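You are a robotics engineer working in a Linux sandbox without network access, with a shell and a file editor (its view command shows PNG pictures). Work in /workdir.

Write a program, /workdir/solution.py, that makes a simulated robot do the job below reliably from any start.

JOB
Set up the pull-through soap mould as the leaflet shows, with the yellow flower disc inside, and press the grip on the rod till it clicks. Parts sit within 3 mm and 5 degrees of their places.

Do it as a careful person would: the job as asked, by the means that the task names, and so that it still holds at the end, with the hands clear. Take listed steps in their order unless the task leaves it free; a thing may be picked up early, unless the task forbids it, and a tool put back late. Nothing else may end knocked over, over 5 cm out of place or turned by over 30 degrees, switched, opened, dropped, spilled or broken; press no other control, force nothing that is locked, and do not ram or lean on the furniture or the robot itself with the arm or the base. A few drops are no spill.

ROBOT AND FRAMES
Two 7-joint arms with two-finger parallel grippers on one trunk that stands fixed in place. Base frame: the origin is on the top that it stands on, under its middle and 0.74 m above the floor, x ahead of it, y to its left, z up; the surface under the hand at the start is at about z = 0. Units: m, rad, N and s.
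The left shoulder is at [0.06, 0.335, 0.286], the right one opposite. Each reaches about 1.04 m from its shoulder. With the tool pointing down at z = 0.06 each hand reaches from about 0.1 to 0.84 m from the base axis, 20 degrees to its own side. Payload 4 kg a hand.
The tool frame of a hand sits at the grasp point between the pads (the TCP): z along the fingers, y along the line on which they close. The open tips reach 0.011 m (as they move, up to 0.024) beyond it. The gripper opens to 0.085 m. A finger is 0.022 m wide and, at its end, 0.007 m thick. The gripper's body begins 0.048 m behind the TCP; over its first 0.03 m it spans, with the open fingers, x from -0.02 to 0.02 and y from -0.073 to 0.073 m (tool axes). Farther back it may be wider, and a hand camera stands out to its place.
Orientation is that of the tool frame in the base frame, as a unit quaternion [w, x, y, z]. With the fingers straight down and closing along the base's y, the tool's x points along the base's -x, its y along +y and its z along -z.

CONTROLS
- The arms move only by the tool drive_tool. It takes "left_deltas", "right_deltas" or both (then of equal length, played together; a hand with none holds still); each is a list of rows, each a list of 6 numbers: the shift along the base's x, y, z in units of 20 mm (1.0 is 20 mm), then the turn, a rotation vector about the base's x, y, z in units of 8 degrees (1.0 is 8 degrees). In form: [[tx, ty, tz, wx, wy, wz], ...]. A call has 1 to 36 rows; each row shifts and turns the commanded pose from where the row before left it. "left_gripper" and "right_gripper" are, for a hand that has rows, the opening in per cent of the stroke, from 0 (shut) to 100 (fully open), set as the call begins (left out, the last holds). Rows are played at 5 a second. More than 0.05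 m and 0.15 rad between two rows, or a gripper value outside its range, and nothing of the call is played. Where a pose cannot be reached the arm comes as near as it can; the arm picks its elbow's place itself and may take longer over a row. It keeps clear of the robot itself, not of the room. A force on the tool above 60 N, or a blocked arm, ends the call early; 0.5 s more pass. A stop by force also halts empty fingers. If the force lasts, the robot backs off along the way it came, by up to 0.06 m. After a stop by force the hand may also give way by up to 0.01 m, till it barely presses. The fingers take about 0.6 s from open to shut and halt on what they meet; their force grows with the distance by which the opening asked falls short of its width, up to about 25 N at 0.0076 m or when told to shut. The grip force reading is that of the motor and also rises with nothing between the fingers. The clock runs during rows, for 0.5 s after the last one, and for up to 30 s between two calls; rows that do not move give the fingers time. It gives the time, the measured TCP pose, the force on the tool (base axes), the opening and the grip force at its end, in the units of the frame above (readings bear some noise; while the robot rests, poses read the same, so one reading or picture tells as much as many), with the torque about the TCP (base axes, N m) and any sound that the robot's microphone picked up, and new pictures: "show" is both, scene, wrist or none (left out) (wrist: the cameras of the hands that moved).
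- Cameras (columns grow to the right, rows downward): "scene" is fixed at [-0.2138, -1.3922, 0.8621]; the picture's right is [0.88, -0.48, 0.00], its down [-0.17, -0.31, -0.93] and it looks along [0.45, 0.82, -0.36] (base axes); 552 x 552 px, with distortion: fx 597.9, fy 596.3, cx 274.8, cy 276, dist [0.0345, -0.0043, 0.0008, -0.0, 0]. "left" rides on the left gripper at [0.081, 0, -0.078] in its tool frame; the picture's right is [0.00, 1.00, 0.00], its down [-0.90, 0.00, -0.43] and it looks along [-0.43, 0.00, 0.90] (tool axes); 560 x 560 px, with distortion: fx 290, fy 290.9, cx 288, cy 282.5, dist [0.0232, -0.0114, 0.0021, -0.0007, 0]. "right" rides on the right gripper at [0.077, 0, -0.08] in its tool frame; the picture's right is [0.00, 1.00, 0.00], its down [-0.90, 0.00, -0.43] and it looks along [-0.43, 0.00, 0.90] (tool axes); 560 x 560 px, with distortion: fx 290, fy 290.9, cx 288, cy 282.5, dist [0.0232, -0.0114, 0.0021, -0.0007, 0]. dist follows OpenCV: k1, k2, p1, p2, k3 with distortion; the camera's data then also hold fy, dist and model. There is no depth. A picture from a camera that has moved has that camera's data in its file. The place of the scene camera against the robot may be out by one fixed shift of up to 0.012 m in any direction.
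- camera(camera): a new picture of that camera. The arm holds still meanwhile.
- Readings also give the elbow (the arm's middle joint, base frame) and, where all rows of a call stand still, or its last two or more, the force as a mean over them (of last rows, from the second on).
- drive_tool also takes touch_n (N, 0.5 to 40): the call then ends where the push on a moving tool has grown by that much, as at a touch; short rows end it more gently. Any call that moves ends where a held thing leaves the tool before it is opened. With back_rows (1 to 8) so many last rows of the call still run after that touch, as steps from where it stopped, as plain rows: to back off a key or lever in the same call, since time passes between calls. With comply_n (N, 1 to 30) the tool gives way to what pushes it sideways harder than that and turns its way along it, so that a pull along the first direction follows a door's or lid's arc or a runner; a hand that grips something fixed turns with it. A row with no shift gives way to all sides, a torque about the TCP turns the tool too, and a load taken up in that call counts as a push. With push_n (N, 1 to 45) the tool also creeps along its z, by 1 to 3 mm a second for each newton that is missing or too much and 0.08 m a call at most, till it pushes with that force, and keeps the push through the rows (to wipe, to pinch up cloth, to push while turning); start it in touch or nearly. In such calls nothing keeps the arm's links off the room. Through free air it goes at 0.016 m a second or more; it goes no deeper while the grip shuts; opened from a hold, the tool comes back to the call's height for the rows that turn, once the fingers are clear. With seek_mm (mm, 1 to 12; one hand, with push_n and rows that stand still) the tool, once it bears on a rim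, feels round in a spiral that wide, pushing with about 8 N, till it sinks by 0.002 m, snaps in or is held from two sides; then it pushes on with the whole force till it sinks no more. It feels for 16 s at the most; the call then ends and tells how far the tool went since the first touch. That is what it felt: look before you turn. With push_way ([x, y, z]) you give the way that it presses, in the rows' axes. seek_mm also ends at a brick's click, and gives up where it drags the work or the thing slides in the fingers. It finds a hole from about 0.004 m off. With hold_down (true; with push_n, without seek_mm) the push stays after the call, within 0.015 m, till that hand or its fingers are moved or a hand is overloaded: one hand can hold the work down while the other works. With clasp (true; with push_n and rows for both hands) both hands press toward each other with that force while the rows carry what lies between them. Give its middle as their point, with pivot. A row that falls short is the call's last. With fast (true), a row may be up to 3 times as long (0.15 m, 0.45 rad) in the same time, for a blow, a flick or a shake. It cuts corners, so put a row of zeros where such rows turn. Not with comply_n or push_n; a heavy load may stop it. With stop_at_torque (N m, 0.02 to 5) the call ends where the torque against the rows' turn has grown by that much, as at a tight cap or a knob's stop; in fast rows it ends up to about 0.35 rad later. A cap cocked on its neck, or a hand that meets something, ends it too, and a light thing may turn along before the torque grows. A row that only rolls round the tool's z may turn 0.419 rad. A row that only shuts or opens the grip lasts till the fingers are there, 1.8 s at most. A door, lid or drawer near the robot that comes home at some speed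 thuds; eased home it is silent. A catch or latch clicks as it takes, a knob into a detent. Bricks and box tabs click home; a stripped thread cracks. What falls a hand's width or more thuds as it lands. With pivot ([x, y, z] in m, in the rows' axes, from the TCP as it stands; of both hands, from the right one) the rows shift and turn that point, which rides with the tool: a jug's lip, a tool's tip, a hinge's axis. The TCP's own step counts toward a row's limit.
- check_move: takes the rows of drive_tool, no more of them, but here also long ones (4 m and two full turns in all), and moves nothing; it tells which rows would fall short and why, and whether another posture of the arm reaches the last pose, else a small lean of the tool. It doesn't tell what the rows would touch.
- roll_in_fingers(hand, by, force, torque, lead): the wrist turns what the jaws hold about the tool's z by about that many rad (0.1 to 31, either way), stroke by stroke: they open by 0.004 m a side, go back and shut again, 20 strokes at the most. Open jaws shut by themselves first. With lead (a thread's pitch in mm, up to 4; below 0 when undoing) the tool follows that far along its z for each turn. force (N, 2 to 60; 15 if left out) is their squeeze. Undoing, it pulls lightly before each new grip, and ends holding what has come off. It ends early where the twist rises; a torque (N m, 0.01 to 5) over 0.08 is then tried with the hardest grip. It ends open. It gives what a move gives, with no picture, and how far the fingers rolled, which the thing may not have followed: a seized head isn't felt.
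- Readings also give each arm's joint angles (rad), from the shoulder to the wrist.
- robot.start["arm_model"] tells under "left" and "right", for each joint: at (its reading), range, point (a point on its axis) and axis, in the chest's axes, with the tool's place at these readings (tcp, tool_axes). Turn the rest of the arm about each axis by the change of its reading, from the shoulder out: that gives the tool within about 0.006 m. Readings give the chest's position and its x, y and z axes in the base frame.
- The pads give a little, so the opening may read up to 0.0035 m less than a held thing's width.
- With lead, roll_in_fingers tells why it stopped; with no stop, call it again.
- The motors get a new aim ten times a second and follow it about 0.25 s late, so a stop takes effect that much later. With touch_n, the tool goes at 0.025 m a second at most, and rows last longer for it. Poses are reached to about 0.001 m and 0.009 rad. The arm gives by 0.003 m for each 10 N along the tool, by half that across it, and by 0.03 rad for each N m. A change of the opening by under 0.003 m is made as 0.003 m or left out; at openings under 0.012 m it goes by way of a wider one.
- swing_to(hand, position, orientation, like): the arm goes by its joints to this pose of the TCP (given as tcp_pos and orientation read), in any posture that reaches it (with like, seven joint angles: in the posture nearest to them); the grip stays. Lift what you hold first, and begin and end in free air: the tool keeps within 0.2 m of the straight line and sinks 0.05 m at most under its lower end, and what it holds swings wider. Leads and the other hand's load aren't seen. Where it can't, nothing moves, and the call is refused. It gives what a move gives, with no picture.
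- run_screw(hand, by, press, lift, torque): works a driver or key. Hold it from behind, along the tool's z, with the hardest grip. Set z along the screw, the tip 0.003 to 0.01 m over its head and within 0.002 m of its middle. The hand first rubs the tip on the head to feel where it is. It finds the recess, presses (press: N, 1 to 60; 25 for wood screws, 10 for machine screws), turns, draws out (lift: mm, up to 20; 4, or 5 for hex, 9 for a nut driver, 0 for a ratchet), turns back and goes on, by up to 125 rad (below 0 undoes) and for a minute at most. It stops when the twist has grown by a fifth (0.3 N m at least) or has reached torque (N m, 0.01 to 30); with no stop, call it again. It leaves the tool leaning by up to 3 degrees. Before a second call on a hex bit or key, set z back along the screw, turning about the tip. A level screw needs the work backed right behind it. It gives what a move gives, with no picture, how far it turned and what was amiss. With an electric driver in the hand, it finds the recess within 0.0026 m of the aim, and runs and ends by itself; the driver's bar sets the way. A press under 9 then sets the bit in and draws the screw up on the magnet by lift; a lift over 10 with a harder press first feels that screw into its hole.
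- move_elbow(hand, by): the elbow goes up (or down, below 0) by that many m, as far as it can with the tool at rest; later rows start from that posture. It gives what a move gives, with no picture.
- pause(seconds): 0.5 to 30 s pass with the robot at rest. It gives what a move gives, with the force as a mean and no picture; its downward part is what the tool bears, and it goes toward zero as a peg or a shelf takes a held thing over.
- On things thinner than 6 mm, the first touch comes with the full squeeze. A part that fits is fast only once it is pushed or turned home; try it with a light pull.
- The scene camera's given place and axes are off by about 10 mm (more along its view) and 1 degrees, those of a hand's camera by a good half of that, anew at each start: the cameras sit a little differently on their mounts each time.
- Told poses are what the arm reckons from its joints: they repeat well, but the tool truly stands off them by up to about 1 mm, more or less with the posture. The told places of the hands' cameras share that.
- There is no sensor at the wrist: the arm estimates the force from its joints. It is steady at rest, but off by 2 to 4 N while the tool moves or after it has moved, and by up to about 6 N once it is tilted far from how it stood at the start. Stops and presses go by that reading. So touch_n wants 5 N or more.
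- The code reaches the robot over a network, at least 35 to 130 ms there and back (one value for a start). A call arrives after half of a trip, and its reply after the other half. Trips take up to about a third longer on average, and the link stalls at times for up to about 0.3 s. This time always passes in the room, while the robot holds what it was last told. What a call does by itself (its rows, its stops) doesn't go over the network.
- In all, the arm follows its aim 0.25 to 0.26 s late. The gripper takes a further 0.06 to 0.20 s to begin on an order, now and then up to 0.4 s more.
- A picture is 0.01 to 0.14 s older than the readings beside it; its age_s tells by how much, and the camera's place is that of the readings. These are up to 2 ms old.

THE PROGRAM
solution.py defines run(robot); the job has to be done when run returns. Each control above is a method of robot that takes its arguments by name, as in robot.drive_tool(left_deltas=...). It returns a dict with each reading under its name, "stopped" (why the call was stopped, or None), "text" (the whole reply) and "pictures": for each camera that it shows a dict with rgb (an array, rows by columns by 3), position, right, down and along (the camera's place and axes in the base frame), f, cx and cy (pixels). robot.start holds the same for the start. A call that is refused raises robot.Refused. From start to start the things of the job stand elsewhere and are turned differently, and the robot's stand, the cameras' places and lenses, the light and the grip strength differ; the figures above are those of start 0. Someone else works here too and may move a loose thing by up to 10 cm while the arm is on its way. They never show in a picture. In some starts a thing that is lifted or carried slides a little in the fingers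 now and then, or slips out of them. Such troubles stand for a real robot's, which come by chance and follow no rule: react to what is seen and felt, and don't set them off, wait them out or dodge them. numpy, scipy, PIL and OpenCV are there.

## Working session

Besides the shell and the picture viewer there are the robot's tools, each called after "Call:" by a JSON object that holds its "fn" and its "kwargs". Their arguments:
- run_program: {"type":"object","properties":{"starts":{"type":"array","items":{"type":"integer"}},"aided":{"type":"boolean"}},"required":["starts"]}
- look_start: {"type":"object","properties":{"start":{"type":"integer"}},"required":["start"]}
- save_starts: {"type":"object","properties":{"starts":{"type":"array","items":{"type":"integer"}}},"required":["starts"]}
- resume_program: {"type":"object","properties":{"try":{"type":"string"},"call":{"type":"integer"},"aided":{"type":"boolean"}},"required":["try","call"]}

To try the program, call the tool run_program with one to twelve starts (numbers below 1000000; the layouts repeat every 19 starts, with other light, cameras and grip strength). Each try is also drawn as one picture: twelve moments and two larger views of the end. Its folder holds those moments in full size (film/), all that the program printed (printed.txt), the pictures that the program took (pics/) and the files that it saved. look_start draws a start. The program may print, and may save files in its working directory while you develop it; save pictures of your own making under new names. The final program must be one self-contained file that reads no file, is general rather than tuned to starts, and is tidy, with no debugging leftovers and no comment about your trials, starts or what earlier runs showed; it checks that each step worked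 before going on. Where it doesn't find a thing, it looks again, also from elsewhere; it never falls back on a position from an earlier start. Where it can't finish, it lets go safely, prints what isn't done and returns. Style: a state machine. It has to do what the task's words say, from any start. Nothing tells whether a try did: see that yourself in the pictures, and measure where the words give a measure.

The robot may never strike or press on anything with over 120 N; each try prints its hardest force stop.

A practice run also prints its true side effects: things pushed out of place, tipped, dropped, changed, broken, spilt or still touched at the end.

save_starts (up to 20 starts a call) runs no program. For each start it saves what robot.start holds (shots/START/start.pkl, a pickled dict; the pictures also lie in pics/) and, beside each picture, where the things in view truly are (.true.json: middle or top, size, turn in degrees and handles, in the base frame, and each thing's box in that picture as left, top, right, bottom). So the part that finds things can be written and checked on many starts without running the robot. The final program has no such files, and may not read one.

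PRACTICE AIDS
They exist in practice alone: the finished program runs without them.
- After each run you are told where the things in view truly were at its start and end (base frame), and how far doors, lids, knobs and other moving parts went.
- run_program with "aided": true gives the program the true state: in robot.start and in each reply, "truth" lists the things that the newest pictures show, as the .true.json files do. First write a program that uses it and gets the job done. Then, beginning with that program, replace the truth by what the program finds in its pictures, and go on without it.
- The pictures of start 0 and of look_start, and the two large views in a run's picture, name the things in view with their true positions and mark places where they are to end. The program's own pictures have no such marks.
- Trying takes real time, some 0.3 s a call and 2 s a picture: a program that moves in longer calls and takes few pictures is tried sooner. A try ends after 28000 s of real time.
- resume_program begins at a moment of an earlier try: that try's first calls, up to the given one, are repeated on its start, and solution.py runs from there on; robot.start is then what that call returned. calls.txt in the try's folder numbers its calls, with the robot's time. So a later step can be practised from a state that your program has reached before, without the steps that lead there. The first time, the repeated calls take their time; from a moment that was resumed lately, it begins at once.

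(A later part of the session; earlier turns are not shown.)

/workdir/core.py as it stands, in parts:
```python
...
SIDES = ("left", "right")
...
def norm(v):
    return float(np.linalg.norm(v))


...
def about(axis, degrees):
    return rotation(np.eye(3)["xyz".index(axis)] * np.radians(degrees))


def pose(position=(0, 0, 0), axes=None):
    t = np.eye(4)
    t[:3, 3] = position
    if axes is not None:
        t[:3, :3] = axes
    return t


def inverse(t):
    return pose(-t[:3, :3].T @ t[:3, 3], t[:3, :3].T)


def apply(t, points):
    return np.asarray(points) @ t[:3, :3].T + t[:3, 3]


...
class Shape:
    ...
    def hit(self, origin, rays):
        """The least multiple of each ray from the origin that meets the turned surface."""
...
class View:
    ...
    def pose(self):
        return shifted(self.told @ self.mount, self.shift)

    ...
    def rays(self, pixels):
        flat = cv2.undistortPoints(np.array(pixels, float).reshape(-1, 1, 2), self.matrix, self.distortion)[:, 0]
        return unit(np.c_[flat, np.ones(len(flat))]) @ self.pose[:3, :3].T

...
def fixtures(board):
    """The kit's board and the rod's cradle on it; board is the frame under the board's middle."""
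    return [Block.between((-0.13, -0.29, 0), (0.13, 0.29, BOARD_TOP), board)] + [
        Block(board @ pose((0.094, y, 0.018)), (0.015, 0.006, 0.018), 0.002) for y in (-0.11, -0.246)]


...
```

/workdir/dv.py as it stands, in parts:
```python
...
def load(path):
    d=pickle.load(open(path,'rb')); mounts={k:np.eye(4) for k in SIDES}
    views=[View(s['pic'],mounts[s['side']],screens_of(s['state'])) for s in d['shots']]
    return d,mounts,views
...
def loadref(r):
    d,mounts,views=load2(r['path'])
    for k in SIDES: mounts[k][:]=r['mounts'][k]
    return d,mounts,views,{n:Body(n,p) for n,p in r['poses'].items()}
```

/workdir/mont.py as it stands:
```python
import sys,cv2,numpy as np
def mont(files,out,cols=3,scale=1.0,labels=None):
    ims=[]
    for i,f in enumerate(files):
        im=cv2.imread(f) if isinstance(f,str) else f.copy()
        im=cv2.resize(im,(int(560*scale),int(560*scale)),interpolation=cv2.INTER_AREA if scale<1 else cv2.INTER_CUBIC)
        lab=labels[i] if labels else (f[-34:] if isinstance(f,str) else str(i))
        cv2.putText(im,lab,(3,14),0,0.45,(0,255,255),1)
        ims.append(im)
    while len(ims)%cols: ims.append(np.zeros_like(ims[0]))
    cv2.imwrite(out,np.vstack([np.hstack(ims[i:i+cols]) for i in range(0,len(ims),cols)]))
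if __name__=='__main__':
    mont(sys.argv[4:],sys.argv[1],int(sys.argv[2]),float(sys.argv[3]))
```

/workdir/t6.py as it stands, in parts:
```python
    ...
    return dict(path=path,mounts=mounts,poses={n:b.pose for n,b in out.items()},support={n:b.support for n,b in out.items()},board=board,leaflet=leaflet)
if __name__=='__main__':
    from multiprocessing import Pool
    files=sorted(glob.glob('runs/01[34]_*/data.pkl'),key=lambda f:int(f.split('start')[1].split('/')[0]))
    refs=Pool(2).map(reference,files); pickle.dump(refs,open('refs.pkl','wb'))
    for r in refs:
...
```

View /workdir/v/a.png

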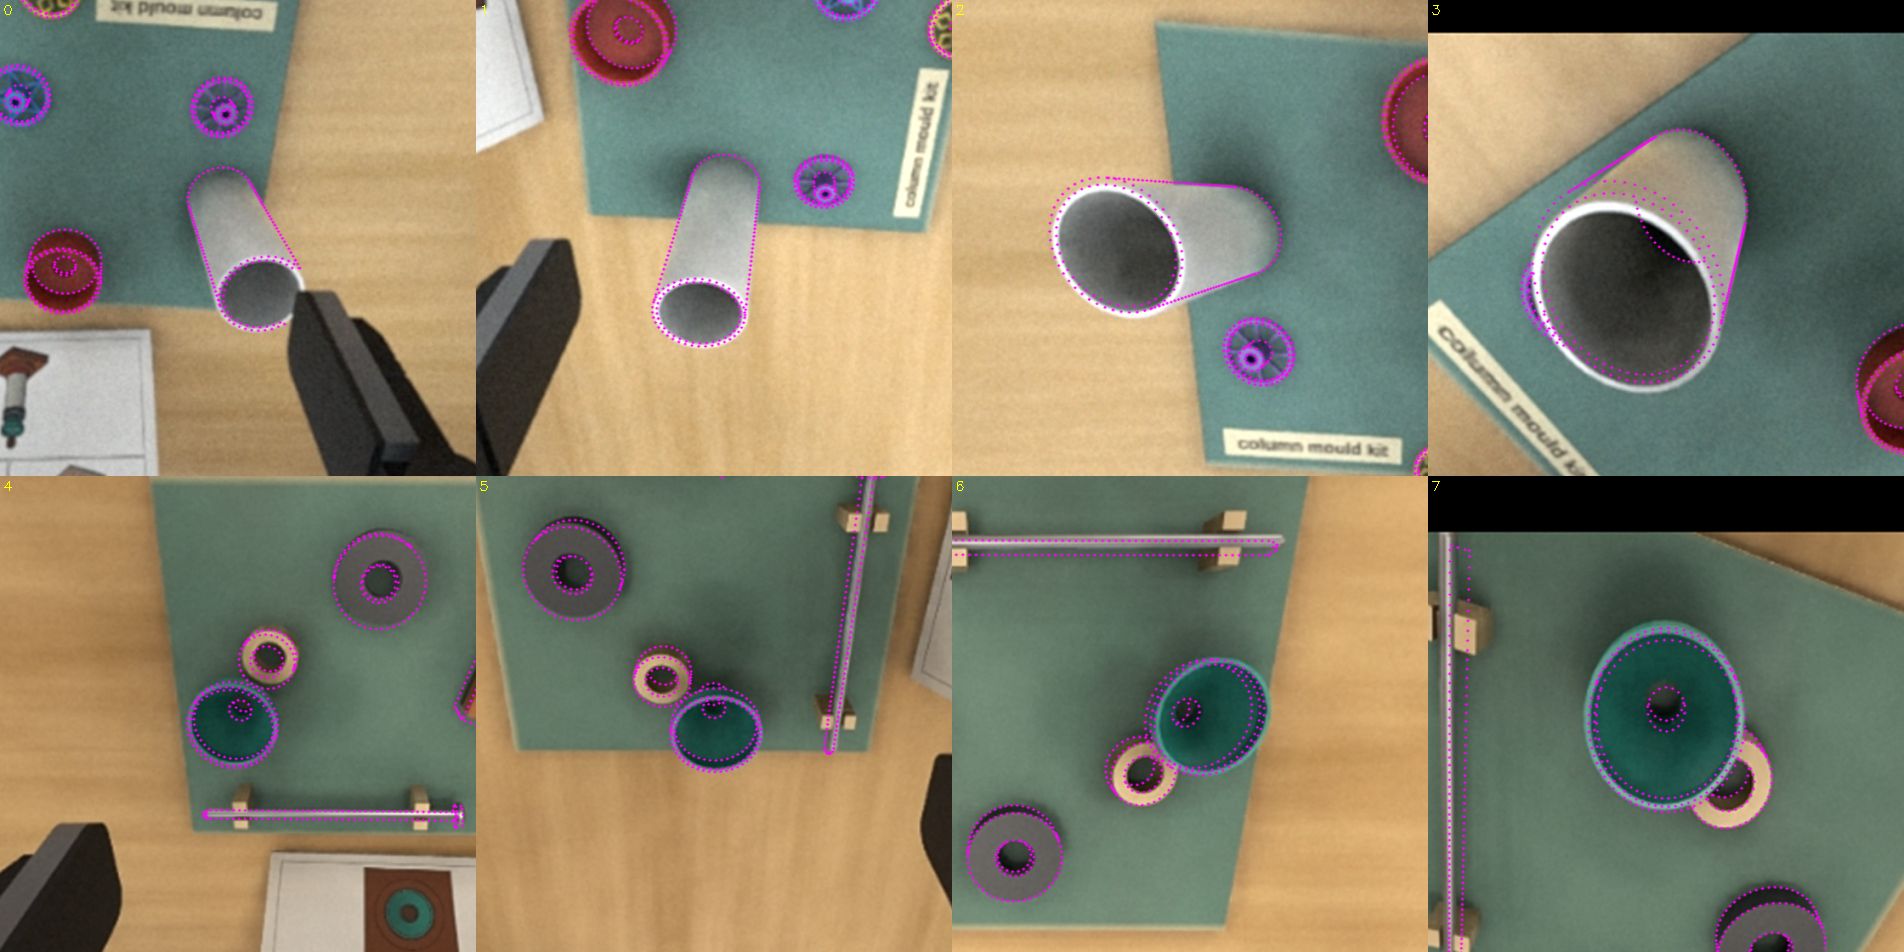

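```bash
cd /workdir && cat > t7.py <<'E'
# label pixels from reference poses, gather colours
from dv import *
import sys
CL=['board','table','paper','foot','cap','rod','disc','pipe','collar','spout','grip','star','wheel','ring']
def labels(v,B,board,leaflet,step=2):
    U=np.stack(np.meshgrid(np.arange(0,560,step),np.arange(0,560,step)),-1).reshape(-1,2).astype(float)
    R=v.rays(U); e=v.pose[:3,3]; depth=np.full(len(U),np.inf); lab=np.full(len(U),-1)
    def box(f,h):
        o=apply(inverse(f),e); r=R@f[:3,:3]+1e-12; a,b=(-h-o)/r,(h-o)/r
        en,le=np.minimum(a,b).max(1),np.maximum(a,b).min(1); return np.where((en<le)&(en>0),en,np.inf)
    def put(t,k):
        m=t<depth; depth[m]=t[m]; lab[m]=k
    put(box(pose((0.33,0.1,-0.01)),np.array([0.28,0.42,0.01])),1)
    if board is not None:
        put(box(board@pose((0,0,0.0045)),np.array([0.13,0.29,0.0045])),0)
        put(box(board@pose((-0.11,0.22,0.005)),np.array([0.018,0.065,0.0045])),-1)
        for b in fixtures(board)[1:]: put(box(b.frame,b.half+0.002),-1)
        put(box(leaflet@pose(axes=about('y',35.5))@pose((0,0,0.165)),np.array([0.003,0.21,0.165])),2)
    for n,b in B.items():
        near=np.linalg.norm(np.cross(R,b.middle-e),axis=1)<0.1
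        t=np.full(len(U),np.inf); t[near]=b.shape.hit(apply(inverse(b.pose),e),R[near]@b.pose[:3,:3]); put(t,CL.index(n))
        if b.shape.plate is not None: put(box(b.pose@pose((0,0,0.015)),np.array([.055,.055,.011])),CL.index(n)); put(box(b.pose@pose((0,0,0.002)),np.array([.055,.055,.002])),-1)
        if n in('disc','star','wheel'): put(box(b.pose@pose((0,0,0.0005)),np.array([.022,.022,.0005])),-1)
    for f,h in zip(*v.screens):
        if h[1]<0.2: put(box(f,h+0.002),-1)
    return lab.reshape(560//step,560//step)
def gather(r):
    d,m,views,B=loadref(r); out=[]
    for j,v in enumerate(views):
        lab=labels(v,B,r['board'],r['leaflet'],1); im=cv2.GaussianBlur(v.image,(0,0),0.8); S={}
        for k,n in enumerate(CL):
            er={'rod':3,'disc':3,'star':3,'wheel':3,'board':9,'table':9,'paper':9}.get(n,5)
            mk=cv2.erode((lab==k).astype(np.uint8),np.ones((er,er),np.uint8))>0
            c=im[mk]
            if len(c): S[n]=c[np.random.default_rng(0).permutation(len(c))[:1500 if k<3 else 400]]
        out.append((d['shots'][j]['side'],S))
    return out
if __name__=='__main__':
    from multiprocessing import Pool
    refs=pickle.load(open('refs.pkl','rb')); G=Pool(2).map(gather,refs); pickle.dump(G,open('colours.pkl','wb'))
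    for r,g in zip(refs,G):
        print(r['path'][9:16],*[k[0]+' '+' '.join('%s'%np.round(np.median(np.vstack([S[n] for s,S in g if s==k and n in S]),0)).astype(int) for n in('board','table','paper')) for k in SIDES])
    print([np.round(np.median(S['board'],0)).astype(int).tolist() for s,S in G[3]])
E
export OMP_NUM_THREADS=1 OPENBLAS_NUM_THREADS=1; time python3 t7.py; python3 -c "import matplotlib; print(matplotlib.__version__)"
```

```text
start38 l [67 88 80] [141 119  83] [135 136 133] r [64 84 76] [134 112  78] [128 127 121]
start39 l [ 81 103  98] [167 137 101] [153 149 148] r [ 79 105 101] [149 129  97] [146 149 149]
start40 l [70 85 71] [146 115  75] [147 140 126] r [79 96 84] [157 124  84] [154 144 134]
start41 l [79 95 79] [155 121  78] [156 144 128] r [77 97 86] [153 125  86] [147 142 133]
start42 l [68 89 82] [139 117  83] [138 139 135] r [75 98 90] [146 122  87] [148 148 143]
start43 l [64 82 73] [139 113  77] [130 127 120] r [69 89 80] [141 115  81] [135 132 127]
start44 l [70 86 72] [150 118  76] [138 130 114] r [67 84 72] [137 109  73] [131 125 114]
start45 l [74 94 83] [155 127  87] [152 149 138] r [ 82 106  97] [164 136  97] [159 156 150]
start46 l [65 91 87] [125 110  81] [130 137 137] r [72 98 92] [141 121  87] [141 144 141]
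start47 l [70 94 87] [142 121  85] [138 140 136] r [ 82 103  91] [158 128  88] [153 146 136]
start48 l [70 90 83] [144 119  83] [134 132 127] r [77 93 81] [152 118  80] [145 134 123]
start49 l [ 86 103  85] [177 138  88] [169 156 138] r [75 91 77] [151 119  78] [142 132 120]
start50 l [76 93 81] [154 122  81] [143 135 123] r [ 80 102  93] [153 126  88] [151 148 141]
start51 l [70 86 75] [148 116  78] [141 133 123] r [81 95 81] [162 123  81] [158 144 129]
start52 l [ 80 103  94] [158 132  93] [156 154 147] r [78 98 90] [154 125  90] [148 143 138]
start53 l [70 93 85] [143 120  85] [143 144 138] r [76 95 85] [151 121  83] [147 141 132]
start54 l [ 78 103  98] [161 137 101] [156 157 155] r [ 81 109 106] [161 141 106] [158 162 162]
start55 l [66 85 78] [140 116  82] [133 132 128] r [72 95 86] [145 123  87] [142 143 139]
start56 l [76 95 83] [148 118  80] [154 148 138] r [ 85 108  97] [173 143  99] [162 159 150]
[[105, 125, 105], [78, 98, 86], [85, 101, 85], [74, 88, 73], [77, 92, 76], [72, 85, 71], [73, 92, 82], [77, 97, 86], [76, 96, 85], [85, 107, 95]]
real	3m8.709s
user	5m13.941s
sys	0m43.633s
Traceback (most recent call last):
  File "<string>", line 1, in <module>
    import matplotlib; print(matplotlib.__version__)
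    ^^^^^^^^^^^^^^^^^
ModuleNotFoundError: No module named 'matplotlib'
```

```bash
cd /workdir && cat > t8.py <<'E'
import pickle,numpy as np,cv2
from t7 import CL
G=pickle.load(open('colours.pkl','rb')); D={n:[] for n in CL}
REF=np.array([0.787,1,0.895])
for g in G:
    for k in('left','right'):
        b=np.median(np.vstack([S['board'] for s,S in g if s==k and 'board' in S]),0); gain=REF/(b/b[1])
        for s,S in g:
            if s==k:
                for n,c in S.items(): D[n].append(c*gain)
D={n:np.vstack(c) for n,c in D.items()}; pickle.dump(D,open('colours2.pkl','wb'))
def feat(c):
    l=np.log(c+8); return np.c_[l[:,0]-l[:,1],l[:,2]-l[:,1],l.mean(1)]
COL=dict(board=(90,160,60),table=(90,190,230),paper=(255,255,255),foot=(40,110,255),cap=(0,0,255),rod=(255,200,200),disc=(0,255,255),pipe=(170,170,170),collar=(255,0,255),spout=(255,255,0),grip=(60,60,140),star=(255,80,0),wheel=(200,0,120),ring=(0,255,0))
ims=[]
for ax in((0,1),(0,2),(1,2)):
    im=np.zeros((640,640,3),np.uint8); lim=[(-1.3,1.4),(-1.5,0.9),(2.4,5.7)]
    def px(f): return np.c_[(f[:,ax[0]]-lim[ax[0]][0])/np.ptp(lim[ax[0]])*640,640-(f[:,ax[1]]-lim[ax[1]][0])/np.ptp(lim[ax[1]])*640].astype(int).clip(0,639)
    for n in CL:
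        f=feat(D[n][np.random.default_rng(0).permutation(len(D[n]))[:1500]]); p=px(f); im[p[:,1],p[:,0]]=COL[n]
    for n in CL: cv2.putText(im,n,tuple(px(np.median(feat(D[n]),0)[None])[0]+[8,-8]),0,0.45,COL[n],1)
    ims.append(im)
cv2.imwrite('v/a.png',np.hstack(ims))
for n in CL: f=feat(D[n]); print('%-7s'%n,len(f),np.round(np.percentile(f,[3,50,97],axis=0).T,2).tolist(),np.round(np.median(D[n],0)))
E
python3 t8.py
```

```text
board   285000 [[-0.24, -0.22, -0.19], [-0.12, -0.1, -0.09], [4.18, 4.52, 4.76]] [74. 95. 85.]
table   285000 [[0.16, 0.19, 0.22], [-0.39, -0.34, -0.3], [4.46, 4.82, 5.03]] [150. 122.  85.]
paper   285000 [[-0.03, 0.03, 0.43], [-0.28, -0.06, -0.03], [3.9, 4.99, 5.2]] [144. 140. 132.]
foot    74800 [[0.34, 0.41, 0.55], [-0.49, -0.3, -0.21], [3.61, 4.46, 4.72]] [117.  75.  54.]
cap     70792 [[0.61, 0.78, 1.07], [-0.3, -0.17, -0.09], [3.31, 3.88, 4.29]] [79. 32. 26.]
rod     47186 [[-0.21, -0.03, 0.01], [-0.1, -0.02, 0.02], [4.15, 4.79, 5.13]] [110. 114. 112.]
disc    21239 [[0.12, 0.18, 0.26], [-1.5, -1.01, -0.64], [3.58, 4.43, 5.0]] [124. 102.  33.]
pipe    42091 [[-0.06, 0.02, 0.08], [-0.18, -0.07, -0.04], [3.69, 4.65, 5.25]] [100.  99.  90.]
collar  63220 [[-0.13, -0.02, 0.01], [-0.09, 0.01, 0.03], [3.34, 4.31, 4.59]] [65. 66. 67.]
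spout   50430 [[-1.02, -0.84, -0.49], [-0.18, -0.08, -0.05], [3.46, 4.0, 4.6]] [24. 67. 61.]
grip    41179 [[0.17, 0.25, 0.3], [-0.31, -0.21, -0.15], [3.36, 4.15, 4.46]] [72. 54. 43.]
star    24962 [[-0.71, -0.46, -0.32], [0.24, 0.33, 0.49], [3.45, 4.35, 4.77]] [ 44.  73. 103.]
wheel   16688 [[0.1, 0.21, 0.34], [0.3, 0.44, 0.69], [3.34, 4.42, 4.82]] [74. 60. 95.]
ring    36039 [[0.08, 0.11, 0.16], [-0.35, -0.24, -0.2], [3.9, 4.93, 5.22]] [152. 135. 106.]
```

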